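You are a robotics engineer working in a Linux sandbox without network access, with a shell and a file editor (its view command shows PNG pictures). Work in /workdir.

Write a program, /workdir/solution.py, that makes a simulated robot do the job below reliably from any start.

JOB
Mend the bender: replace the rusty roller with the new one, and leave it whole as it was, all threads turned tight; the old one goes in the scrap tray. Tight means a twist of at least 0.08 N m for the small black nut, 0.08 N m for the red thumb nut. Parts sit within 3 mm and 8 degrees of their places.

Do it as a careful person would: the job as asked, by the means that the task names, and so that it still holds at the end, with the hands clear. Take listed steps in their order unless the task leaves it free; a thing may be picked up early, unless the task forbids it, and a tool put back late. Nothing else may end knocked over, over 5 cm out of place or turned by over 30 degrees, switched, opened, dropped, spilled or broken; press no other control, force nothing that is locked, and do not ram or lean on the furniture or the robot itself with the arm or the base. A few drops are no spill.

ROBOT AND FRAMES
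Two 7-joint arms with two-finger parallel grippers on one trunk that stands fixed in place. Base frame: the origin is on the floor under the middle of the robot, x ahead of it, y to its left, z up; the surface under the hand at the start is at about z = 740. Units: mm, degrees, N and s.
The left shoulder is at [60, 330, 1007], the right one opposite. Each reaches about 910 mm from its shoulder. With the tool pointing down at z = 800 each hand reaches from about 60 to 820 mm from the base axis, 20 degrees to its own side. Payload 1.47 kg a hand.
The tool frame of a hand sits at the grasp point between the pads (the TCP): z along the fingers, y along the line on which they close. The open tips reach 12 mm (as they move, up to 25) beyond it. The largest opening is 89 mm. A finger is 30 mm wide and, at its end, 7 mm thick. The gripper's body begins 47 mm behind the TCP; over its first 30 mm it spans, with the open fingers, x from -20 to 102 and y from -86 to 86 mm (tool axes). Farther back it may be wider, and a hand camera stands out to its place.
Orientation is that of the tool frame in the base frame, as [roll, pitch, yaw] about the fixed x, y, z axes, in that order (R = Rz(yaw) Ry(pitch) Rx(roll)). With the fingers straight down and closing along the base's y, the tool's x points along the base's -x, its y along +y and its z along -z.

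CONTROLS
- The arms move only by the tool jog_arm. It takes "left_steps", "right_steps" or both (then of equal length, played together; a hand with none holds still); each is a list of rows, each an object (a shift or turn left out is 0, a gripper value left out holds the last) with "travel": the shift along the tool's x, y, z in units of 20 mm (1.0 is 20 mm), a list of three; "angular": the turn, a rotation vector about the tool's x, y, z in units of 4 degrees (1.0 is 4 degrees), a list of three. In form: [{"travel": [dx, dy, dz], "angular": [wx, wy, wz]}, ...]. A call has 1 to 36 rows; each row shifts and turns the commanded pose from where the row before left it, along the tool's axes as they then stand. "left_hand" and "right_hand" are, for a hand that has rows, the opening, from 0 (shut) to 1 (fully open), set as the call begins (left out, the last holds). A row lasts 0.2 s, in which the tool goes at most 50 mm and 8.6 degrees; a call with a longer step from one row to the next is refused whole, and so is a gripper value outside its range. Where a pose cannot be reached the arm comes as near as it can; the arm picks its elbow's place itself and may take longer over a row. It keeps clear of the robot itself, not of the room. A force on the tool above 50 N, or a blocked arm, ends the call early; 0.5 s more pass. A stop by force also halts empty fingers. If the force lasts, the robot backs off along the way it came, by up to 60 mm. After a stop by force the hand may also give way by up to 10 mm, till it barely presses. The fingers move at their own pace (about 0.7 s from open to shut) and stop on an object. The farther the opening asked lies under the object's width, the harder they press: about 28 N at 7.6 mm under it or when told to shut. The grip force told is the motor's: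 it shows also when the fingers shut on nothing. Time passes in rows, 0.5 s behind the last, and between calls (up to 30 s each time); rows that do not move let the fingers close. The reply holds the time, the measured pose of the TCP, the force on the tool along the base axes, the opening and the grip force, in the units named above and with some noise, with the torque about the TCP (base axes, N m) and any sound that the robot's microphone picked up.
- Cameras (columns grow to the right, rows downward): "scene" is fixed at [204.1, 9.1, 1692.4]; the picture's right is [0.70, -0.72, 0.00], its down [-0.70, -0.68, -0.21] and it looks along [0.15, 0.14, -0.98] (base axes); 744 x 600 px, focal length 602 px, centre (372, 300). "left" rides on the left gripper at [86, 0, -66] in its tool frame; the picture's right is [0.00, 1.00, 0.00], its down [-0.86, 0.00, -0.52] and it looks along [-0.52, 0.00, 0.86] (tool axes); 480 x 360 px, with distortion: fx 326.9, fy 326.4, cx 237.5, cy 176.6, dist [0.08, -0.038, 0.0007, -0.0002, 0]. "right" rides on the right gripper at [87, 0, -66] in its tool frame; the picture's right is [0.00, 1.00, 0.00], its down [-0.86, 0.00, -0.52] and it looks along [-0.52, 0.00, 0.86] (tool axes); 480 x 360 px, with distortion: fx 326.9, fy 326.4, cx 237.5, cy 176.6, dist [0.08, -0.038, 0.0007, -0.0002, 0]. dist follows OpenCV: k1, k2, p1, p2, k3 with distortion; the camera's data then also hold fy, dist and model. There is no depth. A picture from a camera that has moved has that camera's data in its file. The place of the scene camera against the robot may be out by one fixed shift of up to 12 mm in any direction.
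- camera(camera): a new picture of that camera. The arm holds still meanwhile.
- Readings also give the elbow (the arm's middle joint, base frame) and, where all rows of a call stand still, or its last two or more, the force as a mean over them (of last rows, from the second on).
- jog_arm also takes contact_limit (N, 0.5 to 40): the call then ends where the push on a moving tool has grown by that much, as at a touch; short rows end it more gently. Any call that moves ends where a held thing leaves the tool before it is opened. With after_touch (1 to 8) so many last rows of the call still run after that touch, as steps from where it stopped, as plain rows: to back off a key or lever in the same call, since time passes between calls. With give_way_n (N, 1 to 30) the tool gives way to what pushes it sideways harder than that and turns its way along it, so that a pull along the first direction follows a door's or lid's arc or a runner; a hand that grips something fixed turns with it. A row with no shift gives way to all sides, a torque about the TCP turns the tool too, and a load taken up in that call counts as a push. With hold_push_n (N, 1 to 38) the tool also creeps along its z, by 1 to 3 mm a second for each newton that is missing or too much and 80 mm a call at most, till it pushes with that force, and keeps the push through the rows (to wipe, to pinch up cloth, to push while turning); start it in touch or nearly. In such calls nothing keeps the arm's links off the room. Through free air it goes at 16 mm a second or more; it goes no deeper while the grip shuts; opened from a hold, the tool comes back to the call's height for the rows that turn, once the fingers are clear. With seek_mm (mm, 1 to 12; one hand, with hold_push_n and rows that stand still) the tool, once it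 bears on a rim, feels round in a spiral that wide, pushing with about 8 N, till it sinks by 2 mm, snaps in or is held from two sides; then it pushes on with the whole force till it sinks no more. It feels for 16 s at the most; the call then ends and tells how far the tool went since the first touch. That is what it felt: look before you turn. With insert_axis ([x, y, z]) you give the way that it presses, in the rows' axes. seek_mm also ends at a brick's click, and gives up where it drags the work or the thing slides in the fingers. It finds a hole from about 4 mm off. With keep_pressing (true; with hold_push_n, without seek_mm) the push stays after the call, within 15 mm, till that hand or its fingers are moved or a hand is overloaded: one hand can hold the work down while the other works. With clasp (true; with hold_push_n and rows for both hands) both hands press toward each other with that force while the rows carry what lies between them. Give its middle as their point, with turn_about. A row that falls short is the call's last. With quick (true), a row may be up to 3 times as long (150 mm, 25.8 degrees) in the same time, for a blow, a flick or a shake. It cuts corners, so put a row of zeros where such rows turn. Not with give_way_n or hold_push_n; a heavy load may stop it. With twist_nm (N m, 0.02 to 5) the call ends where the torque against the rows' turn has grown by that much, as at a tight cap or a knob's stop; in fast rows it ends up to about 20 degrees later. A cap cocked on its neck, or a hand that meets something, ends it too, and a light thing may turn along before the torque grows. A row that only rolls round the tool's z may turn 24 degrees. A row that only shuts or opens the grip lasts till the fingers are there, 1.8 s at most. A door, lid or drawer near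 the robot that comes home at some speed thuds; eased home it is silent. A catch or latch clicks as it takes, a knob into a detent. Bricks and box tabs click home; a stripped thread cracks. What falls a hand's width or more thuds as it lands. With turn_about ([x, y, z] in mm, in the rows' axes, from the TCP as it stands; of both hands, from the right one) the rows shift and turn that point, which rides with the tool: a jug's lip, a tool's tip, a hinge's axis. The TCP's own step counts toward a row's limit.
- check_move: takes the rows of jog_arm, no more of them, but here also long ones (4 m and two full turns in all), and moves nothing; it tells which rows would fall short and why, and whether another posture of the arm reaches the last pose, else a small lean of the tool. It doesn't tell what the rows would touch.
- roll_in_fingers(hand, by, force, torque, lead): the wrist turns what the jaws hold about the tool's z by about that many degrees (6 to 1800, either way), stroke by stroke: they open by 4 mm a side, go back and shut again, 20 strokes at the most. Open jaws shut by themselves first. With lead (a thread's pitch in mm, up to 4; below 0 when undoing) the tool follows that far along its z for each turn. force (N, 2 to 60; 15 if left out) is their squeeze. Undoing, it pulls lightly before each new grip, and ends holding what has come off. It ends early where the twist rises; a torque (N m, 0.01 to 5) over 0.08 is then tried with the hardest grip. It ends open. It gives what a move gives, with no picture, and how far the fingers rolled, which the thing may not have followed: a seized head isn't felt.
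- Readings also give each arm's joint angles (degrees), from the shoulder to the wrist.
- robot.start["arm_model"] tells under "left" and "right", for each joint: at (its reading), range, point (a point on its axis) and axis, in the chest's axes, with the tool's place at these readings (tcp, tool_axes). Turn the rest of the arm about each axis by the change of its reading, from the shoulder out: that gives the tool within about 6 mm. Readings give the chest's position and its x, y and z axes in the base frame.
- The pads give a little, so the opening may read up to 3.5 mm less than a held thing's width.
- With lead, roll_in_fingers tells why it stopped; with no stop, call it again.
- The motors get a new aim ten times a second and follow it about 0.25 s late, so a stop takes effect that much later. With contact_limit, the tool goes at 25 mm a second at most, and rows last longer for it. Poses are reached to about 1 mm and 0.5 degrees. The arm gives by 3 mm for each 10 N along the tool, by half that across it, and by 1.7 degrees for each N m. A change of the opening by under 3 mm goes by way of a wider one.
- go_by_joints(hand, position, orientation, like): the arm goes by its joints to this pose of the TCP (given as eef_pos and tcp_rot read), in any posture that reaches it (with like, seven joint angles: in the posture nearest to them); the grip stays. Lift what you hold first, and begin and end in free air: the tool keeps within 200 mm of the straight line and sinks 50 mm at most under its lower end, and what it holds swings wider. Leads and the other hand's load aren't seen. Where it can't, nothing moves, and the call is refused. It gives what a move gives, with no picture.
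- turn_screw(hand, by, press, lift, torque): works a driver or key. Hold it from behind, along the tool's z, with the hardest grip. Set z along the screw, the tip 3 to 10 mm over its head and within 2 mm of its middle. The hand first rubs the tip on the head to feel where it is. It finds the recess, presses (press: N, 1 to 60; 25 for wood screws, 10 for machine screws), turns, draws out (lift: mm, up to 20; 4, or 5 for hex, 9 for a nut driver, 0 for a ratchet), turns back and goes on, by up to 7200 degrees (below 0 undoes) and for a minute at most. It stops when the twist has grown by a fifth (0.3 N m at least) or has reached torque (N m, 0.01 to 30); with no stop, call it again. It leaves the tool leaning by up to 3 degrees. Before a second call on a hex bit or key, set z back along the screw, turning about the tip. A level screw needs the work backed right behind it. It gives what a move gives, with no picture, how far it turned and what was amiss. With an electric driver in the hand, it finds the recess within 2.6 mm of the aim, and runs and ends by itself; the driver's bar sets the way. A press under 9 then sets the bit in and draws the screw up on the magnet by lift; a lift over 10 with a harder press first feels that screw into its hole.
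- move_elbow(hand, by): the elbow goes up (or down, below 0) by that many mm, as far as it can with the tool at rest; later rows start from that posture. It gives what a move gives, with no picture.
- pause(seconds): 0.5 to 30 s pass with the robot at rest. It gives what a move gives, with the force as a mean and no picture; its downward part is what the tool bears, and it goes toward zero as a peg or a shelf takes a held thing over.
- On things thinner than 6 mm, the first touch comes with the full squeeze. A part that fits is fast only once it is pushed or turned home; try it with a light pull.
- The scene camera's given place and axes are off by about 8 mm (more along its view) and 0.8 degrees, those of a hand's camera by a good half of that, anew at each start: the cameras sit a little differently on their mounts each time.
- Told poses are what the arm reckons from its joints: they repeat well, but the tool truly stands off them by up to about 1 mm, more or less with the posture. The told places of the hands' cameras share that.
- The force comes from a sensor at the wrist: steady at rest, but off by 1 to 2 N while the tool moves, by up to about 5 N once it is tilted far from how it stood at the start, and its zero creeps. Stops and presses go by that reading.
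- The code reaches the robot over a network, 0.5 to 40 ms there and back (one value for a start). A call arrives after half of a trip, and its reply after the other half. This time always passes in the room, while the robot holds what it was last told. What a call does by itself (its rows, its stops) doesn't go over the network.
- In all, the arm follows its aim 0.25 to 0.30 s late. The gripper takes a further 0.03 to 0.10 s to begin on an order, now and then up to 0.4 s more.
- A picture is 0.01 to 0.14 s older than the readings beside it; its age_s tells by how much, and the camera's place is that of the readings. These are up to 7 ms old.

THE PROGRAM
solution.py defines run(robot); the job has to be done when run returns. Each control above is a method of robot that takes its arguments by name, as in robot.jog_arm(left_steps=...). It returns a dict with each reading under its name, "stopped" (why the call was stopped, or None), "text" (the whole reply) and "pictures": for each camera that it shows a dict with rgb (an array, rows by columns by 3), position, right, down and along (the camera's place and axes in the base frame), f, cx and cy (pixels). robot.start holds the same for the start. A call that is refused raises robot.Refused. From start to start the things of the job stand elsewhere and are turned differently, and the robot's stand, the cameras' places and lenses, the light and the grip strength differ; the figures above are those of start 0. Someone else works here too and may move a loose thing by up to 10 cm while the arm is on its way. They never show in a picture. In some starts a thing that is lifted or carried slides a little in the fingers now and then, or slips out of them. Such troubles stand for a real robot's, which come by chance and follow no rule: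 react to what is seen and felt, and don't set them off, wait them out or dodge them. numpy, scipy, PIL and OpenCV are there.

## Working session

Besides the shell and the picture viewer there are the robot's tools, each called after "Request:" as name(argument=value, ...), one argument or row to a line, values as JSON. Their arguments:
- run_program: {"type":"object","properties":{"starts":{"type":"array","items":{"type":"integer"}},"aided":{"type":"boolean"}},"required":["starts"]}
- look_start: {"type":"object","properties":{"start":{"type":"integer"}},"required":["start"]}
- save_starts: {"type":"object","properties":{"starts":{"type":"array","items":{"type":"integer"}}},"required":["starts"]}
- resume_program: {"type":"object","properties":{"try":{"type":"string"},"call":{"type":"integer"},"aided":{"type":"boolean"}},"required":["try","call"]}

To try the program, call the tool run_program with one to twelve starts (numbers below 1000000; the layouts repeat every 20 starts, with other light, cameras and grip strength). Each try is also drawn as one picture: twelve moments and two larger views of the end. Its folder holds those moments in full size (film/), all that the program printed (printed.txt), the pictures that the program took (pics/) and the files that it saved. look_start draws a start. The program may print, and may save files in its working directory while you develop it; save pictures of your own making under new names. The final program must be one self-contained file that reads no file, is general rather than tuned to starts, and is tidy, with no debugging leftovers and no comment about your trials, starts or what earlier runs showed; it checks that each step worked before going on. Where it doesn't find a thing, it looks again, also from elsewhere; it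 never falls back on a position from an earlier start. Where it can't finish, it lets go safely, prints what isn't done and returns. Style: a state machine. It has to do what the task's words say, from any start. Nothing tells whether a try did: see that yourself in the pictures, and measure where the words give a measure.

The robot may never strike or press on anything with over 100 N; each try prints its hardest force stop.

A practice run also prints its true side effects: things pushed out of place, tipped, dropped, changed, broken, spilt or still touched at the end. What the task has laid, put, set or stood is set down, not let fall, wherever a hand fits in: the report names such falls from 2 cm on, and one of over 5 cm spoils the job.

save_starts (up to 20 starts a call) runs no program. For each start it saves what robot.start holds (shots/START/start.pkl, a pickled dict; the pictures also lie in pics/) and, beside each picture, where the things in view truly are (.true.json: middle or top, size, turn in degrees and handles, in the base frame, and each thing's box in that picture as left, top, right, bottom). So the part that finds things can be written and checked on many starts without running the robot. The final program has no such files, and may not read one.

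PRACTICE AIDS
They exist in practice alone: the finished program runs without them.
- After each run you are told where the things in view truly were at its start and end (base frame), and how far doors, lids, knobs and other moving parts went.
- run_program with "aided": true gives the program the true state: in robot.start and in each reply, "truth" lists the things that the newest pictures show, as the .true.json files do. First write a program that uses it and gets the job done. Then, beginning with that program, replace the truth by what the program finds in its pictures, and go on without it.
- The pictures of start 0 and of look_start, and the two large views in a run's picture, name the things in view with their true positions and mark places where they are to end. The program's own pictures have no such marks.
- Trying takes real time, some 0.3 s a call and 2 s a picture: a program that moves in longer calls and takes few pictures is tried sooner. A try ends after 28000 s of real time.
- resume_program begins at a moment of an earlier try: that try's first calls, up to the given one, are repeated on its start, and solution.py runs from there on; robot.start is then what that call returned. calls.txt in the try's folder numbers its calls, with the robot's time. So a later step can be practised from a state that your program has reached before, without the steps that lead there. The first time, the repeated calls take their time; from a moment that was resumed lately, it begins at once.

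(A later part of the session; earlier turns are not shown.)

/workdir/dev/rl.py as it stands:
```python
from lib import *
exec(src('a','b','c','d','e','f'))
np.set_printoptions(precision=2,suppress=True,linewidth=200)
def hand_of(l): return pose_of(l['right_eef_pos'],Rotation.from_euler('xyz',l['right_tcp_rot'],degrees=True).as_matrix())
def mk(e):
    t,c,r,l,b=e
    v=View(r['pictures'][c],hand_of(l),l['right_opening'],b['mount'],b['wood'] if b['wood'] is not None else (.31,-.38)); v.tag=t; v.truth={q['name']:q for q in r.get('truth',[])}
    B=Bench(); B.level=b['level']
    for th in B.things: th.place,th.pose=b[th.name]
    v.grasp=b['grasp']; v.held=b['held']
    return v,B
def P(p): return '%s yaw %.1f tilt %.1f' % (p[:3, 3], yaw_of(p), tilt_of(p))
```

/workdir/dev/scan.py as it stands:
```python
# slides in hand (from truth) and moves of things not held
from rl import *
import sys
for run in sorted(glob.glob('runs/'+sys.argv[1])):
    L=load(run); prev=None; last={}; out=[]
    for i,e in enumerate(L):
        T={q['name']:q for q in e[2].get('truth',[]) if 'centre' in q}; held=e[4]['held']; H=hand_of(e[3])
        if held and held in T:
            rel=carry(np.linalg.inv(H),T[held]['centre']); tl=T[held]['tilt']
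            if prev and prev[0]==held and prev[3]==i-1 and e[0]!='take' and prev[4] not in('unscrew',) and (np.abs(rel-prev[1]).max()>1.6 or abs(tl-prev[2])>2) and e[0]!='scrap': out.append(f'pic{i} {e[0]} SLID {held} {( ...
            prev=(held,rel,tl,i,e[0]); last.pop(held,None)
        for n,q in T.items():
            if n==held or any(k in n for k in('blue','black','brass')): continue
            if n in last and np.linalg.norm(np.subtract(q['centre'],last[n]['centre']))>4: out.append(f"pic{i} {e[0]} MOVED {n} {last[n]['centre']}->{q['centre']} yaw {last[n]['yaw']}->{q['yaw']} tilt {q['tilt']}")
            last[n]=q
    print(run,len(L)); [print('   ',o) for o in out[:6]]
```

```bash
cd /workdir && sed -n 340,660p src/g_job.py
```

```text
        return self.inspect if self.nut_tight else self.screw_on

    def recover(self):
        """After a setback: find out what the fingers hold, and get clear of the work."""
        hand, bench = self.hand, self.bench
        if self.nut_level is None:
            return self.park_left_arm
        if self.held and hand.holds(self.held):
            rise = bench.level + POST_TOP + 8 - (hand.pose @ self.grasp)[2, 3]
            if rise > 0:
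                self.good_grasp = False
                if hand.move(raised(hand.aim, rise), shift=4, contact_limit=10):
                    self.let_go('lost')
        elif self.held:
            self.let_go('lost')
        bench.stack = [part for part in bench.stack if part.place == 'post']
        if not self.held:
            hand.move(raised(hand.aim, max(0, bench.level + 120 - hand.aim[2, 3])), shift=4, contact_limit=10)
        return self.decide

    def search(self):
        thing, bench = self.part, self.bench
        self.travel(raised(self.hand.aim, max(0, bench.level + 150 - self.hand.aim[2, 3])), FULL_OPENING)
        searches = [self.search_table]
        if thing.seat and thing.pose is not None:
            searches.insert(gap(thing.pose[:3, 3], bench.post) > 40, self.search_post)
        if any(search(thing) for search in searches):
            return self.decide
        self.vain_searches += 1
        if self.vain_searches == MOST_VAIN_SEARCHES:
            return self.give_up
        raise Setback(f'the {thing.name} is not to be seen')

    def search_post(self, part):
        bench = self.bench
        self.travel(camera_aimed_at(bench.post + [0, -10, 60], 190, -30))
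        turns = range(-45, 45, 6) if part.period == 90 else range(-90, 90, 4)
        pose, score = self.seen_on_post(self.look_at_post(), part, np.arange(part.seat, THREAD_START + 2, 2.5), turns)
        if score > SURE + 0.1:
            part.place, part.pose = 'post', bench.on_post(part, yaw_of(pose), pose[2, 3] - bench.level)
            bench.stack.append(part)
        return part.place == 'post'

    def search_table(self, thing):
        bench, tried = self.bench, []
        for views in self.searching_views(thing):
            found = [sighting for view in views for sighting in bench.sightings(view, thing)]
            for pose, score in sorted(found, key=lambda sighting: -sighting[1]):
                if score > 0.2 and all(gap(pose[:3, 3], place) > 12 for place in tried):
                    tried.append(pose[:3, 3])
                    if self.confirm(thing, pose):
                        thing.place = 'tray' if bench.is_over(bench.tray, thing.pose[:3, 3]) else 'loose'
                        return True
        return False

    def searching_views(self, thing):
        x, y = self.bench.post[:2]
        yield self.overview if thing.pose is None else [self.look_down_at(*thing.pose[:2, 3], 300)]
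        for ahead, aside in [(0, 0), (0, -200), (0, 200), (170, -120), (170, 120), (-80, -100), (-80, 100)]:
            yield [self.look_down_at(x + ahead, y + aside, 420)]

    def confirm(self, thing, pose):
        """Look closely whether a thing stands at a pose, from a second side if need be."""
        point = carry(pose, thing.middle)
        outward = self.hand.bearing(point) - 180
        distance = 260 if thing is self.bench.tray else 190
        for side in [(outward, 20), (outward, 35), (-90, 20)], [(-60, 0), (-120, 0), (outward + 40, 35)]:
            try:
                viewpoint = self.choose(camera_aimed_at(point, distance + more, yaw, lean)
                                        for more in (0, 50, 120) for yaw, lean in side)
            except Setback:
                continue
            if self.sees(self.look_from(viewpoint), thing, pose):
                return True
        return False

    # ------------------------------------------------------------ states: handling the parts

    def take(self):
        part, bench, hand = self.part, self.bench, self.hand
        opening, on_post = part.width + PLAY, part in bench.stack
        for _ in range(4):
            grip = self.choose(self.grips_of(part), opening, 4, but=[part, *(bench.stack if on_post else [])])
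            self.travel(raised(grip, max(30, CRUISE - part.hold[1])), opening)
            seen = self.sees_on_post(self.look_at_post(), part) if on_post else self.sees(self.look(), part)
            if not seen and (self.misses or not on_post):
                bench.lose(part)
                return self.decide
            grip = min(self.grips_of(part), key=lambda option: np.abs(option - grip)[:3].max(0) @ [50, 50, 50, 1])
            if gap(grip[:3, 3], hand.aim[:3, 3]) < 3 and np.abs(grip - hand.aim)[:3, :3].max() < 0.1:
                break
        hand.go(raised(grip, hand.aim[2, 3] - grip[2, 3] - 5))
        self.close_on(part, grip)
        return self.lift

    def lift(self):
        part, bench, hand = self.held, self.bench, self.hand
        rise = bench.level + OVER_POST - (hand.pose @ self.grasp)[2, 3] if part in bench.stack else 12
        bench.lose(part)
        part.place = 'hand'
        hand.go(raised(hand.aim, max(rise, 1)), shift=5, contact_limit=15)
        return self.decide

    def unscrew(self):
        self.nut_tight = False
        self.grip_nut(-90)
        for _ in range(6):
            if 'come off' in self.roll_nut(-1080):
                self.held, self.good_grasp = self.bench.nut, False
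                return self.lift
        raise Setback('the thumb nut does not come off')

    def grip_nut(self, yaw):
        nut = self.bench.nut
        self.travel(raised(self.grip_of(nut, upright(*nut.pose[:3, 3], yaw)), 30), nut.width + PLAY)
        self.look_at_post()
        grip = self.grip_of(nut, upright(*nut.pose[:3, 3], yaw))
        self.hand.go(raised(grip, 22))
        self.close_on(nut, grip)
        self.held = None

    def roll_nut(self, angle, **options):
        """Roll the thumb nut along its thread. Returns why that stopped; if it did not, the hand keeps up with it."""
        bench, hand, nut = self.bench, self.hand, self.bench.nut
        stopped = hand.use('roll_in_fingers', by=angle, lead=math.copysign(PITCH, angle), **options)
        if not stopped:
            height = nut.pose[2, 3] - bench.level - hand.reply['fingers rolled'] / 360 * PITCH
            nut.pose = bench.on_post(nut, 0, np.clip(height, nut.seat, THREAD_START))
            hand.go(raised(hand.aim, self.grip_of(nut, nut.pose)[2, 3] - hand.aim[2, 3]), shift=2)
        return stopped

    def put_aside(self):
        """Set the held part down on bare wood; where it meets something too early, try another place."""
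        part, bench, hand = self.held, self.bench, self.hand
        to_hand, spare = np.linalg.inv(self.grasp), hand_skin(part.width + PLAY + 16)
        too_high = None
        for _ in range(6):
            places = (pose for pose in bench.free_places(part, hand.shoulder)
                      if bench.clearance(np.vstack([carry(self.grip_of(part, pose), spare), carry(pose, part.skin)]),
                                         part) > 10)
            grip = self.choose((pose @ to_hand for pose in itertools.islice(places, 60)), part.width + PLAY)
            if bench.shows_bare(self.look_from(raised(grip, 30)), grip @ self.grasp, part):
                early = self.touch_down(grip)
                if early < 8 or too_high is not None and abs(early - too_high) < 3:
                    self.leave('loose')
                    return self.decide
                too_high = early
            bench.strike_out(carry(grip @ self.grasp, part.skin))
        raise Setback(f'there is no free place for the {part.name}')

    def scrap(self):
        bench, hand, tray = self.bench, self.hand, self.bench.tray
        for _ in range(4):
            floor = tray.pose[:3, 3] + [0, 0, TRAY_FLOOR]
            grips = []
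            for lean, side in itertools.product((0, 12, 22, 32, 42), (0, 25, -25, 50, -50)):
                grip = pose_of([0, 0, 0], hand_axes(hand.bearing(floor) - 180 + side, lean))
                skin = carry(grip @ self.grasp, self.held.skin)
                grips.append(shifted(grip, floor - [*skin[:, :2].mean(0), skin[:, 2].min()]))
            grip = self.choose(grips, but=[tray])
            view = self.look_from(raised(grip, 60))
            if not self.sees(view, tray):
                found = sightings(view, tray, bench.level, floor, 140, bench.bodies(tray))
                if not found or found[0][1] < SURE:
                    tray.place = 'lost'
                    return self.decide
                tray.pose = found[0][0]
            tray.place = 'loose'
            if gap(tray.pose[:3, 3], floor) < 12:
                break
        hand.go(raised(grip, 22), shift=4, contact_limit=4)
        if self.touch_down(grip) > 12:
            raise Setback('the rusty roller does not get down in the tray')
        self.leave('tray')
        return self.decide

    def tighten_guides(self):
        bench, hand = self.bench, self.hand
        for guide in GUIDES:
            nut = carry(bench.bender.pose, [*guide, GUIDE_NUT_FOOT + 1.5 + tip_reach(GUIDE_NUT_WIDTH)])
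            radial = math.degrees(math.atan2(*(nut - bench.post)[1::-1]))
            yaw = min((radial, radial - 180), key=lambda angle: abs(wrap(angle + 90)))
            start = pose_of(nut, hand_axes(yaw + 12))
            self.travel(raised(start, 25), GUIDE_NUT_WIDTH + 10)
            for _ in range(40):
                hand.go(start, shift=4, contact_limit=6)
                hand.grip(0)
                if abs(hand.opening - GUIDE_NUT_WIDTH) > 3:
                    hand.grip(GUIDE_NUT_WIDTH + 10)
                    raise Setback('the fingers did not close on a small black nut')
                tight = self.twist(24, GUIDE_TWIST)
                hand.grip(GUIDE_NUT_WIDTH + 10)
                if tight:
                    break
            else:
                raise Setback('a small black nut does not get tight')
        self.guides_tight = True
        return self.decide

    def put_on(self):
        part, bench, hand = self.held, self.bench, self.hand
        seat = THREAD_START if part is bench.nut else part.seat

        def grip_at(height, peck=np.zeros(3), twist=0.0):
            return shifted(bench.on_post(part, bench.crank_yaw + twist, height), peck) @ np.linalg.inv(self.grasp)

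        if not hand.wrist_allows(grip_at(seat)):
            self.good_grasp = False
            return self.decide
        self.travel(grip_at(OVER_POST))
        grasp, share = self.seen_in_hand(self.look_at_post())
        if share < SURE or np.linalg.norm((grasp - self.grasp)[:3, 3]) > 1.4:
            self.good_grasp = False
            raise Setback(f'the {part.name} has slid in the fingers')
        self.grasp = grasp
        twists = itertools.cycle([0, 3, -3] if part is bench.crank else [0])
        height, home = POST_TOP, grip_at(seat)[2, 3]
        for peck, twist in zip(PECKS, twists):
            hand.go(grip_at(height + 2.5, peck, twist), shift=2)
            for limit in (7, 11):
                hand.move(raised(hand.aim, home - 1.5 - hand.aim[2, 3]), shift=1.5, give_way_n=1, contact_limit=limit)
                if not hand.holds(part):
                    raise Setback(f'the {part.name} has left the fingers')
                if hand.pose[2, 3] < home + 1.5:
                    return self.start_thread if part is bench.nut else self.leave_on_post
            height = seat + hand.pose[2, 3] - home
        raise Setback(f'the {part.name} does not go on the post')

    def leave_on_post(self):
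        part, bench, hand = self.held, self.bench, self.hand
        self.let_go('post')
        part.pose = bench.on_post(part, yaw_of(part.pose))
        bench.stack.append(part)
        hand.go(raised(hand.aim, 40), shift=15, rest=2)
        if not self.sees_on_post(self.look_at_post(), part):
            bench.lose(part)
        return self.decide

    def start_thread(self):
        """Turn the thumb nut under a light push till it no longer lifts off."""
        bench, hand, nut = self.bench, self.hand, self.bench.nut
        for _ in range(4):
            here = hand.stance
            last = hand.bearing(here) + WRIST_MIDDLE - WRIST_RANGE + 10
            hand.move(np.r_[here[:3], last, 0, 0], hold_push_n=4)
            here = hand.stance
            if hand.move(here + [0, 0, 3.5, 0, 0, 0], shift=0.5, contact_limit=4):
                self.let_go('post')
                nut.pose = bench.on_post(nut, 0, THREAD_START - 0.5)
                bench.stack.append(nut)
                return self.screw_on
            hand.move(here, shift=0.7, contact_limit=4)
            hand.grip(nut.width + PLAY)
            hand.go(here + [0, 0, 0, 240, 0, 0])
            hand.grip(0)
        raise Setback('the thumb nut does not take to its thread')

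    def screw_on(self):
        bench, hand, nut = self.bench, self.hand, self.bench.nut
        self.grip_nut(-40)
        if not any('torque' in self.roll_nut(1800, torque=NUT_TWIST) for _ in range(4)):
            print('the thumb nut turns without getting tight')
            return self.unscrew
        hand.go(raised(hand.aim, 25), shift=15)
        rise = self.feel_nut() - self.nut_level
        nut.pose = bench.on_post(nut, 0, nut.seat + max(rise, 0))
        if rise > 1.8:
            print('the thumb nut binds before it is home')
            return self.unscrew
        self.grip_nut(-60)
        self.nut_tight = self.twist(15, NUT_TWIST)
        hand.grip(nut.width + PLAY)
        hand.go(raised(hand.aim, 30), shift=15)
        return self.decide

    # ------------------------------------------------------------ states: the end

    def inspect(self):
        """Look at the finished bender and into the tray."""
        bench = self.bench
        for yaw in (-20, -160, -90):
            self.travel(camera_aimed_at(bench.post + [0, -20, 50], 200, yaw), FULL_OPENING)
            view = self.look_at_post()
            if all(self.sees_on_post(view, part) for part in (bench.crank, bench.nut)) and self.stack_is_right():
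                break
        else:
            raise Setback('the bender does not look as it did')
        if not self.confirm(bench.rusty, bench.rusty.pose):
            bench.rusty.place = bench.tray.place = 'lost'
            return self.decide
        return self.withdraw

    def withdraw(self):
        self.travel(pose_of(self.bench.post + [-60, -100, 330], hand_axes(-90)), FULL_OPENING)
        print('The bender is mended and the rusty roller is in the scrap tray.')

    def give_up(self):
        """Set down what is held, get clear, and tell what is left to do."""
        bench, hand = self.bench, self.hand
        try:
            if self.held:
                self.put_aside()
        except (Setback, self.robot.Refused):
            if hand.holds(self.held or bench.nut):
                hand.move(raised(hand.aim, bench.level + 20 - hand.aim[2, 3]), shift=2, contact_limit=3)
        hand.grip(hand.opening + 10)
        hand.move(raised(hand.aim, max(0, bench.level + 250 - hand.aim[2, 3])), shift=5, contact_limit=10)
        left = [f'the {part.name} is not on the post' for part in bench.goal if part not in bench.stack]
        left += ['the rusty roller is not in the tray'] * (bench.rusty.place != 'tray')
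        left += ['the small black nuts are not checked'] * (not self.guides_tight)
        left += ['the thumb nut is not tight'] * (not self.nut_tight)
        print('Not done:', '; '.join(left or ['the result is not checked']))


def run(robot):
    Job(robot).run()
```

```bash
cd /workdir && cat dev/o.sh; sh dev/o.sh 019_start23 'STATE scrap' 40; echo ------; sh dev/o.sh 019_start35 'STATE scrap' 25; python3 dev/scan.py '019_*' | head -60
```

```text
# usage: o.sh run from-pattern nlines [nth]
awk -v pat="$2" -v nth="${4:-1}" '$0~pat{c++} c>=nth' runs/$1/out.txt | sed -e 's/stopped in row \([0-9]*\) (right hand): the /r\1 /' -e "s/'//g" -e 's/  */ /g' -e 's/\[right hand out of reach.*//' -e 's/force on the tool changed by as much.*/TOUCH/' | grep -v "#[0-9]* move 0" | cut -c1-170 | head -$3
STATE scrap rusty roller cpu 13
 #117 check aches the last pose from here; it does with the tool turned by [28.0, -12.0, 0.0] degrees about the base axes)
 #118 check reaches the last pose from here; it does with the tool turned by [30.0, 1.0, 0.0] degrees about the base axes)
 #119 check eaches the last pose from here; it does with the tool turned by [30.0, -1.0, 0.0] degrees about the base axes)
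 #120 check eaches the last pose from here; it does with the tool turned by [29.0, -9.0, 0.0] degrees about the base axes)
 #121 check aches the last pose from here; it does with the tool turned by [27.0, -14.0, 0.0] degrees about the base axes)
 #123 jog_ 13 t332 [351.4 325.4 862.6 -89.9 -0.2 0.1] F [-0.3, 0.1, -1.0] Mz 0.0 op 14.0 J7 -21.8 
 TRUTH rusty roller [351.0, 324.0, 828.0] -90.0 tilt 0 [810.0, 846.0]
!! scrap: the arm fell short
STATE recover rusty roller cpu 13
 #124 jog_ 5 t334 [350.6 323.3 876.9 -89.9 -0.2 0.1] F [0.3, 0.3, -1.2] Mz 0.0 op 14.0 J7 -22.2 {contact_limit: 10} 
 TRUTH rusty roller [351.0, 322.0, 842.0] -90.0 tilt 0 [824.0, 860.0]
STATE scrap rusty roller cpu 13
 #125 check aches the last pose from here; it does with the tool turned by [28.0, -12.0, 0.0] degrees about the base axes)
 #126 check reaches the last pose from here; it does with the tool turned by [30.0, 1.0, 0.0] degrees about the base axes)
 #127 check eaches the last pose from here; it does with the tool turned by [30.0, -1.0, 0.0] degrees about the base axes)
 #128 check eaches the last pose from here; it does with the tool turned by [29.0, -9.0, 0.0] degrees about the base axes)
 #129 check aches the last pose from here; it does with the tool turned by [27.0, -14.0, 0.0] degrees about the base axes)
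 #131 jog_ 6 t336 [ 350.3 360.6 857.3 -112.6 0.1 11.8] F [-0.1, 0.2, -1.3] Mz 0.0 op 14.0 J7 2.2 
 TRUTH rusty roller [352.0, 366.0, 823.0] -113.0 tilt 12 [802.0, 845.0]
 #132 pic 27
 settle scrap tray [353.07 367.73 739.9 ] yaw 17.2 tilt 0.0 q 0.75
 #133 jog_ 10 t339 [ 350.3 360.9 819.8 -112.6 0.1 11.8] F [-0.2, 0.2, -0.9] Mz 0.0 op 14.0 J7 2.4 {contact_limit: 4} 
 TRUTH rusty roller [353.0, 366.0, 786.0] -113.0 tilt 12 [764.0, 807.0]
 #134 jog_ 17 t342 [ 350.5 361.1 799.7 -112.6 0.1 11.8] F [0.5, -0.2, 0.0] Mz 0.02 op 14.0 J7 2.5 {contact_limit: 2.5} r15 TOUCH
 TRUTH rusty roller [353.0, 366.0, 766.0] -113.0 tilt 12 [744.0, 787.0]
 #135 jog_ 1 t343 [ 350.5 361.2 799.7 -112.6 0.1 11.8] F [0.4, 0.0, 0.6] Mz 0.02 op 27.5 J7 2.5 {right_hand: 0.32} 
 TRUTH rusty roller [353.0, 367.0, 762.0] -113.0 tilt 0 [744.0, 780.0]
 #136 jog_ 5 t345 [ 350.5 361.2 840.1 -112.6 0.1 11.8] F [-0.3, 0.1, 0.2] Mz -0.01 op 27.5 J7 2.3 
 #137 pic 28
 settle rusty roller [353.23 367.84 743.9 ] yaw -109.3 tilt 0.0 q 0.53
STATE tighten_guides None cpu 13
 #139 jog_ 1 t347 [ 349.9 361.5 860.8 -112.6 0.1 11.8] F [0.0, 0.0, 0.9] Mz -0.01 op 27.5 J7 2.3 
 #140 jog_ 10 t350 [375.4 86.6 860.3 -43.2 -0.4 0.1] F [0.6, 0.1, 0.4] Mz 0.0 op 27.5 J7 -77.6 
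 #141 jog_ 3 t351 [375.9 87.5 825.1 -43.3 -0.4 0.1] F [0.2, 0.1, 0.8] Mz -0.01 op 25.2 J7 -76.0 {right_hand: 0.29} 
 #142 jog_ 7 t352 [375.6 87.4 801.3 -43.3 -0.4 0. ] F [-0.2, 0.0, 0.5] Mz 0.0 op 25.2 J7 -74.9 {contact_limit: 6} 
 #143 jog_ 1 t354 [375.7 87.4 801.2 -43.3 -0.4 0. ] F [0.0, 0.0, 0.3] Mz -0.02 op 16.0 J7 -74.9 {right_hand: 0.0} 
 #144 jog_ 30 t355 [375.7 87.5 801.2 -44.6 -0.3 0. ] F [0.0, -0.1, 0.6] Mz 0.09 op 16.0 J7 -73.7 {twist_nm: 0.13} r4 torque grew by the amount asked; the com 
 #145 jog_ 1 t356 [375.7 87.5 801.2 -44.6 -0.3 0. ] F [0.4, 0.0, 0.6] Mz 0.0 op 24.8 J7 -73.7 {right_hand: 0.29} 
 #146 jog_ 2 t357 [374.9 87.2 858.3 -44.6 -0.4 -0. ] F [0.2, -0.1, 0.2] Mz -0.01 op 24.8 J7 -75.9 
------
STATE scrap rusty roller cpu 13
 #116 check 2: the arm is stretched; short by 123.0 mm and 20.0 degrees; no clear posture reaches the last pose from here)
 #117 check 2: the arm is stretched; short by 123.0 mm and 8.0 degrees; no clear posture reaches the last pose from here)
 #118 check 2: the arm is stretched; short by 123.0 mm and 31.0 degrees; no clear posture reaches the last pose from here)
 #119 check 2: the arm is stretched; short by 122.0 mm and 3.0 degrees; no clear posture reaches the last pose from here)
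 #120 check 2: the arm is stretched; short by 32.0 mm and 11.0 degrees; no clear posture reaches the last pose from here)
 #121 check aches the last pose from here; it does with the tool turned by [22.0, -21.0, 0.0] degrees about the base axes)
 #122 check w 2: the arm is stretched; short by 74.0 mm and 6.0 degrees; no clear posture reaches the last pose from here)
 #123 check 2: the arm is stretched; short by 66.0 mm and 17.0 degrees; no clear posture reaches the last pose from here)
 #124 check w 2: the arm is stretched; short by 89.0 mm and 4.0 degrees; no clear posture reaches the last pose from here)
 #125 check 3: the arm is stretched; short by 74.0 mm and 26.0 degrees; no clear posture reaches the last pose from here)
 #127 jog_ 14 t336 [ 605.8 251. 861.1 -133.4 0.1 21.9] F [-0.1, -0.2, -2.7] Mz 0.0 op 14.1 J7 3.1 
 TRUTH rusty roller [615.0, 261.0, 828.0] -133.0 tilt 22 [804.0, 852.0]
 #128 pic 25
 settle scrap tray [614.41 259.31 740. ] yaw 3.2 tilt 0.0 q 0.83
 #129 jog_ 10 t339 [ 605.9 251.2 824. -133.4 0.1 21.9] F [0.1, -0.2, -2.3] Mz 0.01 op 14.1 J7 3.4 {contact_limit: 4} 
 TRUTH rusty roller [615.0, 261.0, 791.0] -133.0 tilt 22 [767.0, 815.0]
 #130 jog_ 18 t343 [ 606.1 251. 800.8 -133.4 0.2 21.9] F [0.2, 0.4, -0.9] Mz -0.01 op 14.1 J7 3.4 {contact_limit: 2.5} r18 TOUCH
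 TRUTH rusty roller [615.0, 261.0, 768.0] -133.0 tilt 22 [744.0, 792.0]
 #131 jog_ 1 t344 [ 606. 250.9 800.7 -133.4 0.2 21.9] F [-0.1, 0.1, -0.9] Mz -0.01 op 27.6 J7 3.4 {right_hand: 0.32} 
 TRUTH rusty roller [612.0, 257.0, 762.0] -133.0 tilt 0 [744.0, 780.0]
 #132 jog_ 5 t346 [ 606.2 250.4 840.7 -133.4 0.2 21.9] F [0.0, 0.0, -1.1] Mz -0.01 op 27.6 J7 3.2 
 #133 pic 26
 settle rusty roller [611.8 256.69 744. ] yaw -131.3 tilt 0.0 q 0.49
STATE tighten_guides None cpu 14
runs/019_start2 52
    pic21 put_aside SLID crank [-0.8 -0.1  1.3] tilt 4->7
    pic28 take MOVED new roller [536.0, -17.0, 758.0]->[556.0, -70.0, 758.0] yaw 98.0->100.0 tilt 0
runs/019_start21 48
runs/019_start23 50
runs/019_start27 48
runs/019_start30 48
runs/019_start32 48
runs/019_start33 48
runs/019_start35 51
    pic27 take MOVED new roller [717.0, -107.0, 758.0]->[653.0, -171.0, 758.0] yaw -160.0->-165.0 tilt 0
runs/019_start36 48
runs/019_start38 48
runs/019_start39 48
runs/019_start8 48
```

```bash
cd /workdir && for r in runs/019_*; do echo $r; grep -a "twist_nm" $r/out.txt | sed 's/F \[.*Mz/Mz/' | cut -c1-190; done; ls runs/019_start35
```

```text
runs/019_start2
   #134 jog_ 30 t350 [425.6  37.6 799.9 -43.8   0.2   0. ] Mz 0.09 op 16.0 J7 -82.8 {'twist_nm': 0.11} stopped in row 3 (right hand): the torque grew by the amount asked; the com 
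   #141 jog_ 30 t360 [ 425.8  104.1  800.3 -114.9    0.2   -0.1] Mz 0.0 op 15.6 J7 -10.3 {'twist_nm': 0.11} stopped in row 4 (right hand): the torque grew by the amount asked; the com 
   #258 jog_ 30 t644 [402.6  70.6 833.6 -60.5  -0.    0.1] Mz 0.01 op 27.2 J7 -59.4 {'twist_nm': 0.2} stopped in row 4 (right hand): the torque grew by the amount asked; the com 
runs/019_start21
   #129 jog_ 30 t339 [376.6 -13.2 801.4 -44.1  -0.1  -0.2] Mz -0.03 op 16.0 J7 -89.6 {'twist_nm': 0.11} stopped in row 3 (right hand): the torque grew by the amount asked; the com 
   #136 jog_ 30 t351 [ 376.2   52.3  800.9 -119.1   -0.3    0.1] Mz 0.01 op 15.6 J7 -9.4 {'twist_nm': 0.11} stopped in row 8 (right hand): the torque grew by the amount asked; the com 
   #232 jog_ 30 t610 [353.5  19.5 834.4 -60.7  -0.2  -0. ] Mz 0.07 op 27.2 J7 -64.5 {'twist_nm': 0.2} stopped in row 4 (right hand): the torque grew by the amount asked; the com 
runs/019_start23
   #144 jog_ 30 t355 [375.7  87.5 801.2 -44.6  -0.3   0. ] Mz 0.09 op 16.0 J7 -73.7 {'twist_nm': 0.13} stopped in row 4 (right hand): the torque grew by the amount asked; the com 
   #151 jog_ 30 t366 [ 376.2  153.3  800.4 -117.8    0.2   -0.1] Mz 0.04 op 15.5 J7 -0.5 {'twist_nm': 0.12} stopped in row 7 (right hand): the torque grew by the amount asked; the com 
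   #250 jog_ 30 t617 [353.  120.6 834.  -61.3   0.3   0.4] Mz 0.02 op 26.8 J7 -51.1 {'twist_nm': 0.2} stopped in row 5 (right hand): the torque grew by the amount asked; the com 
runs/019_start27
   #127 jog_ 30 t337 [376.3 -13.6 800.5 -43.7   0.1   0. ] Mz 0.07 op 15.9 J7 -84.2 {'twist_nm': 0.11} stopped in row 3 (right hand): the torque grew by the amount asked; the com 
   #134 jog_ 30 t350 [ 376.1   52.9  800.8 -119.5   -0.1   -0. ] Mz 0.07 op 15.7 J7 -2.2 {'twist_nm': 0.12} stopped in row 10 (right hand): the torque grew by the amount asked; the co 
   #243 jog_ 30 t625 [352.8  20.  833.4 -61.   -0.1   0.1] Mz 0.05 op 27.3 J7 -64.2 {'twist_nm': 0.21} stopped in row 4 (right hand): the torque grew by the amount asked; the com 
runs/019_start30
   #128 jog_ 30 t348 [475.4 -12.5 800.6 -44.    0.    0. ] Mz 0.07 op 15.9 J7 -89.8 {'twist_nm': 0.11} stopped in row 3 (right hand): the torque grew by the amount asked; the com 
   #135 jog_ 30 t360 [ 475.4   53.4  800.  -120.4   -0.1   -0.2] Mz 0.05 op 15.7 J7 -11.7 {'twist_nm': 0.12} stopped in row 11 (right hand): the torque grew by the amount asked; the co 
   #243 jog_ 30 t623 [452.7  19.7 833.6 -63.5   0.    0. ] Mz 0.13 op 27.3 J7 -64.9 {'twist_nm': 0.2} stopped in row 10 (right hand): the torque grew by the amount asked; the co 
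runs/019_start32
   #127 jog_ 30 t353 [375.4 -12.2 800.4 -43.9  -0.1   0.2] Mz 0.07 op 15.9 J7 -86.1 {'twist_nm': 0.13} stopped in row 4 (right hand): the torque grew by the amount asked; the com 
   #134 jog_ 30 t363 [ 376.1   54.   801.1 -114.8   -0.4   -0.1] Mz 0.04 op 15.7 J7 -8.3 {'twist_nm': 0.11} stopped in row 4 (right hand): the torque grew by the amount asked; the com 
   #233 jog_ 30 t634 [353.2  20.2 834.4 -63.6  -0.1  -0.2] Mz 0.02 op 28.1 J7 -61.2 {'twist_nm': 0.2} stopped in row 10 (right hand): the torque grew by the amount asked; the co 
runs/019_start33
   #132 jog_ 30 t347 [426.2  36.9 800.1 -45.    0.    0. ] Mz 0.01 op 16.0 J7 -79.0 {'twist_nm': 0.11} stopped in row 4 (right hand): the torque grew by the amount asked; the com 
   #139 jog_ 30 t359 [ 426.5  103.1  799.8 -120.3    0.1   -0.1] Mz 0.03 op 15.5 J7 -3.0 {'twist_nm': 0.11} stopped in row 11 (right hand): the torque grew by the amount asked; the co 
   #235 jog_ 31 t618 [403.4  69.8 834.3 -60.8  -0.1  -0.2] Mz 0.04 op 27.2 J7 -59.2 {'twist_nm': 0.21} stopped in row 4 (right hand): the torque grew by the amount asked; the com 
runs/019_start35
   #140 jog_ 30 t356 [576.2 -12.9 800.7 -44.2  -0.2   0. ] Mz 0.07 op 15.9 J7 -91.6 {'twist_nm': 0.11} stopped in row 4 (right hand): the torque grew by the amount asked; the com 
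   #147 jog_ 30 t370 [ 576.2   53.2  800.2 -121.6    0.2   -0.4] Mz 0.02 op 15.6 J7 -16.0 {'twist_nm': 0.16} stopped in row 13 (right hand): the torque grew by the amount asked; the co 
   #261 jog_ 30 t646 [553.2  19.8 833.6 -60.6   0.2  -0.1] Mz 0.1 op 27.3 J7 -73.2 {'twist_nm': 0.2} stopped in row 4 (right hand): the torque grew by the amount asked; the com 
runs/019_start36
   #128 jog_ 30 t349 [376.3  36.9 800.9 -44.3   0.1  -0.1] Mz -0.02 op 16.1 J7 -79.9 {'twist_nm': 0.11} stopped in row 3 (right hand): the torque grew by the amount asked; the com 
   #135 jog_ 30 t363 [ 375.6  102.6  800.5 -120.5    0.1   -0.3] Mz 0.03 op 15.6 J7 -1.1 {'twist_nm': 0.12} stopped in row 12 (right hand): the torque grew by the amount asked; the co 
   #235 jog_ 30 t623 [353.   69.5 834.8 -60.9  -0.2  -0. ] Mz 0.05 op 26.8 J7 -55.3 {'twist_nm': 0.2} stopped in row 4 (right hand): the torque grew by the amount asked; the com 
runs/019_start38
   #127 jog_ 30 t353 [375.5 -12.3 800.9 -44.8  -0.3  -0.1] Mz 0.01 op 15.9 J7 -81.2 {'twist_nm': 0.11} stopped in row 4 (right hand): the torque grew by the amount asked; the com 
   #134 jog_ 30 t367 [ 376.1   53.1  800.3 -122.6   -0.1   -0.2] Mz 0.04 op 15.6 J7 2.3 {'twist_nm': 0.17} stopped in row 14 (right hand): the torque grew by the amount asked; the co 
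   #231 jog_ 30 t624 [352.9  20.6 833.6 -60.8  -0.1   0.1] Mz 0.01 op 27.2 J7 -64.2 {'twist_nm': 0.21} stopped in row 4 (right hand): the torque grew by the amount asked; the com 
runs/019_start39
   #126 jog_ 30 t357 [376.9 -13.6 800.8 -44.7   0.3  -0.4] Mz 0.02 op 16.0 J7 -84.6 {'twist_nm': 0.11} stopped in row 4 (right hand): the torque grew by the amount asked; the com 
   #133 jog_ 31 t370 [ 376.4   52.7  800.1 -120.5   -0.1    0.1] Mz 0.07 op 15.6 J7 -3.5 {'twist_nm': 0.12} stopped in row 11 (right hand): the torque grew by the amount asked; the co 
   #230 jog_ 30 t629 [353.2  19.9 834.4 -60.4  -0.1  -0. ] Mz -0.01 op 28.1 J7 -64.6 {'twist_nm': 0.21} stopped in row 3 (right hand): the torque grew by the amount asked; the com 
runs/019_start8
   #127 jog_ 30 t341 [376.2 -13.  801.9 -44.2   0.2  -0.1] Mz 0.07 op 16.0 J7 -83.3 {'twist_nm': 0.12} stopped in row 3 (right hand): the torque grew by the amount asked; the com 
   #134 jog_ 30 t354 [ 376.1   52.7  801.  -121.7   -0.1    0. ] Mz 0.1 op 15.6 J7 0.0 {'twist_nm': 0.16} stopped in row 12 (right hand): the torque grew by the amount asked; the co 
   #246 jog_ 30 t629 [353.7  19.2 833.9 -62.7  -0.2  -0. ] Mz 0.03 op 27.2 J7 -62.5 {'twist_nm': 0.2} stopped in row 8 (right hand): the torque grew by the amount asked; the com 
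calls.txt
film
film.png
log.pkl
out.txt
pics
printed.txt
solution.py
```

```bash
cd /workdir && python3 dev/scan.py '01[5-8]_*' | head -70; cat runs/018_start6/printed.txt; grep -a -n "left the" runs/0*/out.txt | cut -c1-220 | head
```

```text
put_on: stopped in row 2 (right hand): the held thing left the tool
put_on: the white spacer has slid in the fingers
The bender is mended and the rusty roller is in the scrap tray.
runs/014_start3/out.txt:30:r mv  [353. -30. 900.] -90 0 t 52.0 [255.4, -103.0, 900.0] [179.8, -0.3, 143.0] F [0.1, 0.6, 0.3] M [-0.09, 0.0, 0.01] op 0.0 J [-70.7, 52.0, 124.6, 152.7, -43.5, 69.7, -57.4] E [171.1, -516.0,
runs/018_start3/out.txt:158:   #112 jog_ 14 t325 [353.7 119.6 881.8 -89.6  -0.   -0. ] F [0.4, 0.3, -0.1] Mz 0.0 op 0.0 J7 -30.7 {'contact_limit': 15} stopped in row 14 (right hand): the held thing left the tool; the com
runs/018_start3/out.txt:159:!! lift: stopped in row 14 (right hand): the held thing left the tool
runs/018_start6/out.txt:242:   #167 jog_ 8 t402 [467.1  59.1 829.  -90.2  -0.    0.1] F [-1.3, 0.8, 0.7] Mz 0.0 op 0.0 J7 -40.1  stopped in row 2 (right hand): the held thing left the tool; the commanded  
runs/018_start6/out.txt:243:!! put_on: stopped in row 2 (right hand): the held thing left the toolTraceback (most recent call last):
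  File "/workdir/dev/scan.py", line 7, in <module>
    T={q['name']:q for q in e[2].get('truth',[]) if 'centre' in q}; held=e[4]['held']; H=hand_of(e[3])
                                                                         ~^^^
IndexError: tuple index out of range
```

```bash
cd /workdir && cat dev/lay.py; python3 dev/lay.py | head -40; cat dev/scan.py
```

```text
import json,glob,pickle,numpy as np
for s in range(20):
    T={}
    for f in glob.glob(f'shots/{s}/pics/*.true.json'):
        j=json.load(open(f))
        L=j if isinstance(j,list) else j.get('things',j)
        for t in L: T[t['name']]=t
    st=pickle.load(open(f'shots/{s}/start.pkl','rb'))
    def c(n): return (np.round(T[n]['centre'][:2]).astype(int).tolist(), T[n].get('yaw')) if n in T else None
    print(s,'post',c('red thumb nut'),'new',c('new roller'),'tray',c('scrap tray'),'leaf',c('bender leaflet'),'L',st['left_eef_pos'],st['left_elbow'],'R',st['right_eef_pos'])
0 post ([403, 70], -90.0) new ([392, -86], -131.0) tray ([349, 266], -125.0) leaf ([700, 191], -84.0) L [403.1, 227.1, 1043.4] [19.9, 416.9, 1288.9] R [446.1, -122.8, 1028.1]
1 post ([353, 20], -90.0) new ([438, 119], 168.0) tray ([307, 247], -60.0) leaf ([592, 130], -91.0) L [503.0, 335.7, 1016.8] [171.1, 96.9, 1154.9] R [382.9, -83.6, 1103.2]
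2 post ([403, 70], -90.0) new ([536, -17], 98.0) tray ([329, 254], -68.0) leaf ([703, 129], -94.0) L [405.4, 223.8, 1034.9] [23.0, 415.1, 1290.1] R [383.6, -77.8, 1068.7]
3 post ([353, 120], -90.0) new ([255, -102], 53.0) tray ([353, 367], -73.0) leaf ([656, 227], -92.0) L [409.0, 411.8, 1112.9] [31.9, 226.8, 1285.0] R [461.2, -40.3, 1113.6]
4 post ([403, 120], -90.0) new ([409, -29], 178.0) tray ([458, 304], -108.0) leaf ([709, 162], -76.0) L [497.5, 360.7, 1054.5] [194.1, 109.9, 1156.1] R [388.0, -55.7, 1095.3]
5 post ([353, 20], -90.0) new ([322, -108], 178.0) tray ([403, 243], -111.0) leaf ([638, 4], -104.0) L [388.3, 251.7, 1067.6] [-22.0, 365.0, 1291.1] R [427.4, -177.2, 1027.0]
6 post ([353, 120], -90.0) new ([335, -51], -62.0) tray ([376, 305], -109.0) leaf ([660, 194], -92.0) L [360.6, 289.2, 1086.8] [-18.0, 468.2, 1259.0] R [390.5, -30.9, 1057.8]
7 post ([353, 20], -90.0) new ([310, 130], -6.0) tray ([304, 251], -124.0) leaf ([581, 146], -92.0) L [444.7, 328.2, 1051.6] [30.0, 225.2, 1284.1] R [448.7, -111.9, 1052.4]
8 post ([353, 20], -90.0) new ([251, 5], 173.0) tray ([380, 206], -101.0) leaf ([654, 20], -87.0) L [385.7, 255.3, 1066.4] [-27.0, 362.0, 1290.1] R [445.3, -126.9, 1054.3]
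9 post ([353, 20], -90.0) new ([333, -187], 58.0) tray ([307, 208], -121.0) leaf ([621, 116], -91.0) L [420.8, 190.4, 1062.7] [33.0, 369.0, 1300.9] R [364.9, -142.7, 1102.5]
10 post ([453, 20], -90.0) new ([553, 51], -75.0) tray ([456, 249], -109.0) leaf ([719, 161], -98.0) L [387.4, 253.0, 1056.0] [-25.1, 362.1, 1289.9] R [378.5, -100.1, 1106.6]
11 post ([353, 20], -90.0) new ([483, 112], 29.0) tray ([360, 246], -82.0) leaf ([668, 95], -101.0) L [475.1, 304.5, 1015.8] [54.0, 358.9, 1303.0] R [386.6, -64.6, 1052.0]
12 post ([353, 20], -90.0) new ([293, -115], -124.0) tray ([386, 224], -114.0) leaf ([658, 130], -92.0) L [426.1, 180.0, 1073.4] [36.1, 352.9, 1303.0] R [443.1, -134.3, 1029.8]
13 post ([403, 70], -90.0) new ([298, 164], 148.0) tray ([436, 294], -118.0) leaf ([727, 140], -81.0) L [446.6, 440.1, 1076.5] [51.7, 278.2, 1300.1] R [456.0, -79.6, 1009.9]
14 post ([353, 20], -90.0) new ([462, 109], 123.0) tray ([372, 269], -61.0) leaf ([651, 166], -100.0) L [453.0, 280.5, 1036.5] [32.2, 351.1, 1303.1] R [388.1, -51.9, 1108.6]
15 post ([553, 20], -90.0) new ([717, -107], -160.0) tray ([614, 260], -87.0) leaf None L [396.1, 239.4, 1103.1] [-8.9, 362.1, 1295.0] R [368.9, -131.2, 1088.8]
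16 post ([353, 70], -90.0) new ([288, -41], 117.0) tray ([364, 298], -99.0) leaf ([676, 216], -100.0) L [408.3, 310.0, 1036.2] [-6.9, 411.0, 1286.0] R [389.9, -35.9, 1050.8]
17 post ([553, 20], -90.0) new ([585, -165], 118.0) tray ([494, 241], -120.0) leaf None L [346.2, 183.5, 1109.1] [-30.8, 368.9, 1288.0] R [416.0, -202.2, 1074.9]
18 post ([353, 20], -90.0) new ([501, -9], -2.0) tray ([397, 221], -87.0) leaf ([640, 91], -89.0) L [405.8, 222.8, 1046.1] [2.9, 364.9, 1297.1] R [448.5, -111.7, 1028.0]
19 post ([353, 20], -90.0) new ([434, -142], -20.0) tray ([307, 205], -108.0) leaf ([638, 96], -100.0) L [429.6, 171.4, 1034.9] [46.1, 357.9, 1302.9] R [419.4, -194.9, 1016.5]
# slides in hand (from truth) and moves of things not held
from rl import *
import sys
for run in sorted(glob.glob('runs/'+sys.argv[1])):
    L=load(run); prev=None; last={}; out=[]
    for i,e in enumerate(L):
        T={q['name']:q for q in e[2].get('truth',[]) if 'centre' in q}; held=e[4]['held']; H=hand_of(e[3])
        if held and held in T:
            rel=carry(np.linalg.inv(H),T[held]['centre']); tl=T[held]['tilt']
            if prev and prev[0]==held and prev[3]==i-1 and e[0]!='take' and prev[4] not in('unscrew',) and (np.abs(rel-prev[1]).max()>1.6 or abs(tl-prev[2])>2) and e[0]!='scrap': out.append(f'pic{i} {e[0]} SLID {held} {(rel-prev[1]).round(1)} tilt {prev[2]}->{tl}')
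            prev=(held,rel,tl,i,e[0]); last.pop(held,None)
        for n,q in T.items():
            if n==held or any(k in n for k in('blue','black','brass')): continue
            if n in last and np.linalg.norm(np.subtract(q['centre'],last[n]['centre']))>4: out.append(f"pic{i} {e[0]} MOVED {n} {last[n]['centre']}->{q['centre']} yaw {last[n]['yaw']}->{q['yaw']} tilt {q['tilt']}")
            last[n]=q
    print(run,len(L)); [print('   ',o) for o in out[:6]]
```

```bash
cd /workdir && python3 dev/scan.py '01[78]_*' | head -60; sed -n 228,275p runs/018_start6/out.txt | cut -c1-200; sed -n 150,175p runs/018_start3/out.txt | cut -c1-200
```

```text
runs/017_start0 63
runs/017_start2 53
    pic38 put_aside SLID white spacer [-0.6  0.6 -2.9] tilt 0->0
runs/017_start4 48
runs/017_start9 63
    pic43 take MOVED red thumb nut [472.0, 33.0, 746.0]->[439.0, 121.0, 746.0] yaw -45.0->-42.0 tilt 0
runs/018_start1 35
runs/018_start10 49
runs/018_start11 48
runs/018_start13 35
    pic17 put_aside SLID white spacer [ 0.2 -0.2 -3.4] tilt 4->4
runs/018_start14 48
runs/018_start15 49
runs/018_start17 48
runs/018_start3 38
runs/018_start5 52
runs/018_start6 58
    pic41 put_on SLID white spacer [-0.5  0.3 -2.1] tilt 0->1
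runs/018_start7 35
runs/018_start8 42
    pic18 put_aside MOVED red thumb nut [472.0, 21.0, 746.0]->[473.0, -45.0, 746.0] yaw -91.0->-102.0 tilt 0
    pic19 take MOVED red thumb nut [473.0, -45.0, 746.0]->[474.0, -70.0, 746.0] yaw -102.0->-102.0 tilt 0
    pic29 put_aside SLID crank [-1.  -0.2  2.1] tilt 7->11
    pic38 put_aside SLID crank [-0.7  0.   1.2] tilt 12->16
    pic39 put_aside SLID crank [ 0.3  0.2 -1. ] tilt 16->13
   #160 pic 31
      settle crank [471.76  76.95 739.8 ] yaw -90.4 tilt 0.0 q 0.77
   #161 jog_ 1 t395 [472.1  56.3 805.4 -90.3  -0.   -0.1] F [0.3, 0.2, -0.3] Mz 0.0 op 39.6 J7 -40.0   
   #162 jog_ 10 t398 [472.3  56.7 766.2 -90.3  -0.   -0.1] F [0.4, 0.2, 0.0] Mz 0.01 op 39.6 J7 -39.1 {'contact_limit': 5}  
   #163 jog_ 1 t399 [472.2  56.6 765.9 -90.3  -0.   -0.1] F [0.1, 0.1, -0.1] Mz 0.0 op 26.0 J7 -39.1 {'right_hand': 0.0}  
   #164 pic 32
      seen_in_hand crank [20.76  0.54 26.06] (was [20.4   0.   26.06]) q 0.67
STATE lift crank cpu 16
   #165 jog_ 3 t400 [472.   57.1 778.2 -90.3  -0.   -0. ] F [0.0, 0.0, -0.8] Mz -0.01 op 26.0 J7 -39.3 {'contact_limit': 15}  
      TRUTH crank [472.0, 44.0, 773.0] -90.0 tilt 0 [752.0, 793.0]
STATE put_on crank cpu 16
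   #166 jog_ 2 t401 [471.3  56.2 828.2 -90.3  -0.   -0.1] F [-0.1, 0.5, -0.6] Mz 0.0 op 0.0 J7 -40.3   
      TRUTH crank [478.0, 58.0, 760.0] -80.0 tilt 0 [740.0, 781.0]
      TRUTH red thumb nut [471.0, 120.0, 746.0] -87.0 tilt 0 [740.0, 753.0]
   #167 jog_ 8 t402 [467.1  59.1 829.  -90.2  -0.    0.1] F [-1.3, 0.8, 0.7] Mz 0.0 op 0.0 J7 -40.1  stopped in row 2 (right hand): the held thing left the tool; the commanded  
!! put_on: stopped in row 2 (right hand): the held thing left the tool
STATE recover crank cpu 16
   #168 jog_ 1 t403 [468.6  57.7 828.6 -90.4  -0.1  -0.1] F [0.3, 0.1, -0.6] Mz -0.01 op 40.0 J7 -39.9 {'right_hand': 0.45}  
   #169 jog_ 8 t405 [468.2  57.2 859.  -90.4  -0.1  -0.1] F [0.1, 0.2, -0.5] Mz -0.01 op 40.0 J7 -40.5 {'contact_limit': 10}  
   #170 move 0 t406 [468.1  57.3 858.9 -90.4  -0.1  -0.1] F [0.0, 0.2, -0.5] Mz -0.01 op 40.0 J7 -40.5 {'by': 200}  ['right hand out of reach, approached as far as the arm can: row 1']
STATE search crank cpu 16
   #171 jog_ 3 t407 [468.2  57.6 889.9 -90.4  -0.   -0.2] F [-0.4, -0.1, -0.4] Mz 0.0 op 88.4 J7 -41.1 {'right_hand': 1.0}  
   #173 jog_ 15 t411 [ 428.8   80.4  938.5 -179.9   -0.    30.9] F [0.0, -0.2, 0.6] Mz 0.02 op 88.4 J7 83.5   
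   #174 pic 33
      sightings crank [473.  92. 740.] q 0.77; [574. 210. 740.] q 0.40; [616. 147. 740.] q 0.34; [562.   0. 740.] q 0.29
      sightings crank [329. 142. 760.] q 0.08
   #176 jog_ 8 t414 [ 462.5   42.9  839.9 -137.2    0.4   20. ] F [-0.2, 0.1, 0.2] Mz -0.01 op 88.4 J7 8.7   
   #177 pic 34
      settle crank [472.85  91.25 739.8 ] yaw -80.3 tilt 0.0 q 0.66
   #178 move 0 t416 [ 462.5   42.9  840.  -137.2    0.4   20. ] F [-0.1, 0.1, 0.2] Mz 0.0 op 88.4 J7 8.8 {'by': 200}  ['right hand out of reach, approached as far as the arm can: row 1']
STATE take crank cpu 18
   #180 jog_ 11 t418 [476.4  71.4 810.1 -80.6  -0.   -0.3] F [-0.1, -0.1, -0.3] Mz 0.0 op 40.4 J7 -42.5 {'right_hand': 0.45}  
   #181 pic 35
      settle crank [473.35  91.52 739.8 ] yaw -80.2 tilt 0.0 q 0.76
   #182 jog_ 1 t420 [476.5  71.7 804.5 -80.1   0.   -0.3] F [0.0, 0.2, -0.2] Mz 0.0 op 40.4 J7 -42.8   
   #183 jog_ 10 t422 [477.1  71.2 766.4 -80.1   0.   -0.3] F [-0.1, 0.4, 0.1] Mz 0.0 op 40.4 J7 -41.5 {'contact_limit': 5}  
   #184 jog_ 1 t423 [477.1  71.2 766.3 -80.1   0.   -0.3] F [0.2, 0.2, 0.1] Mz 0.0 op 26.0 J7 -41.5 {'right_hand': 0.0}  
   #185 pic 36
      seen_in_hand crank [20.79  0.58 26.39] (was [20.8   0.   26.39]) q 0.51
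STATE lift crank cpu 18
   #186 jog_ 3 t425 [477.1  71.  778.2 -80.1   0.   -0.2] F [0.0, 0.2, -1.0] Mz 0.0 op 26.0 J7 -41.9 {'contact_limit': 15}  
      TRUTH crank [479.0, 58.0, 772.0] -80.0 tilt 1 [752.0, 793.0]
STATE put_on crank cpu 18
   #187 jog_ 3 t426 [476.5  71.5 828.9 -80.1   0.   -0.2] F [0.2, 0.0, -1.6] Mz 0.0 op 26.0 J7 -43.7   
      TRUTH crank [479.0, 59.0, 823.0] -80.0 tilt 1 [803.0, 844.0]
   #188 jog_ 8 t428 [352.9  99.7 851.7 -90.    0.2  -0.5] F [0.4, 0.4, -0.7] Mz 0.0 op 26.0 J7 -24.3   
      TRUTH crank [353.0, 87.0, 846.0] -90.0 tilt 0 [825.0, 867.0]
   #189 pic 37
      look_at_post [353.57 119.1  739.4 ] yaw -0.1 tilt 0.0
      seen_on_post rusty roller [353.84 119.48 760.27] yaw -89.3 tilt 0.0 q 0.53
   #108 jog_ 1 t318 [353.6 119.1 837.5 -89.6  -0.   -0. ] F [0.2, 0.6, -0.2] Mz 0.0 op 28.4 J7 -30.1   
   #109 jog_ 7 t320 [353.8 119.5 812.  -89.6  -0.   -0. ] F [0.1, 0.2, 0.4] Mz 0.0 op 28.4 J7 -29.6 {'contact_limit': 5}  
   #110 jog_ 1 t321 [353.4 119.4 812.9 -89.6  -0.   -0. ] F [0.1, 0.7, -0.1] Mz -0.01 op 14.1 J7 -29.6 {'right_hand': 0.0}  
   #111 pic 24
      seen_in_hand rusty roller [-0.01 -0.06 53.5 ] (was [-0.3  0.  53.5]) q 0.49
STATE lift rusty roller cpu 14
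   #112 jog_ 14 t325 [353.7 119.6 881.8 -89.6  -0.   -0. ] F [0.4, 0.3, -0.1] Mz 0.0 op 0.0 J7 -30.7 {'contact_limit': 15} stopped in row 14 (right hand): the held thing left the tool; the commanded 
!! lift: stopped in row 14 (right hand): the held thing left the tool
STATE recover rusty roller cpu 14
   #113 jog_ 1 t326 [353.7 119.7 881.8 -89.6  -0.   -0. ] F [0.6, 0.2, -0.1] Mz 0.01 op 27.9 J7 -30.7 {'right_hand': 0.32}  
   #114 jog_ 1 t327 [353.7 119.6 881.8 -89.6  -0.   -0. ] F [0.3, 0.1, 0.0] Mz 0.0 op 27.9 J7 -30.7 {'contact_limit': 10}  
   #115 move 0 t328 [353.7 119.6 881.8 -89.6  -0.   -0. ] F [0.4, 0.3, -0.1] Mz 0.0 op 27.9 J7 -30.7 {'by': 200}  ['right hand out of reach, approached as far as the arm can: row 1']
STATE search rusty roller cpu 14
   #116 jog_ 3 t329 [353.7 119.6 889.3 -89.6  -0.1   0.1] F [0.0, 0.2, -0.1] Mz 0.0 op 88.9 J7 -30.8 {'right_hand': 1.0}  
   #117 jog_ 6 t330 [352.2 120.4 879.  -60.1  -0.1  -0. ] F [0.3, 0.2, 0.0] Mz 0.0 op 88.9 J7 -58.8   
   #118 pic 25
      seen_on_post rusty roller [353.59 119.36 759.88] yaw -87.0 tilt 0.0 q 0.62
   #119 move 0 t346 [352.2 120.4 879.  -60.1  -0.1  -0. ] F [0.4, 0.5, -0.1] Mz 0.01 op 88.9 J7 -58.7 {'by': 200}  ['right hand out of reach, approached as far as the arm can: row 1']
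STATE take rusty roller cpu 29
   #121 jog_ 6 t347 [353.6 119.6 841.6 -86.7   0.1  -0.1] F [0.2, 0.0, -0.1] Mz -0.01 op 28.4 J7 -32.6 {'right_hand': 0.32}  
   #122 pic 26
      look_at_post [353.67 119.69 739.4 ] yaw -0.1 tilt 0.0
      seen_on_post rusty roller [353.66 120.14 760.18] yaw -91.5 tilt 0.0 q 0.55
   #123 jog_ 1 t349 [353.7 119.9 837.4 -91.6   0.1  -0.1] F [0.6, 0.5, 0.1] Mz 0.0 op 28.4 J7 -27.9   
```

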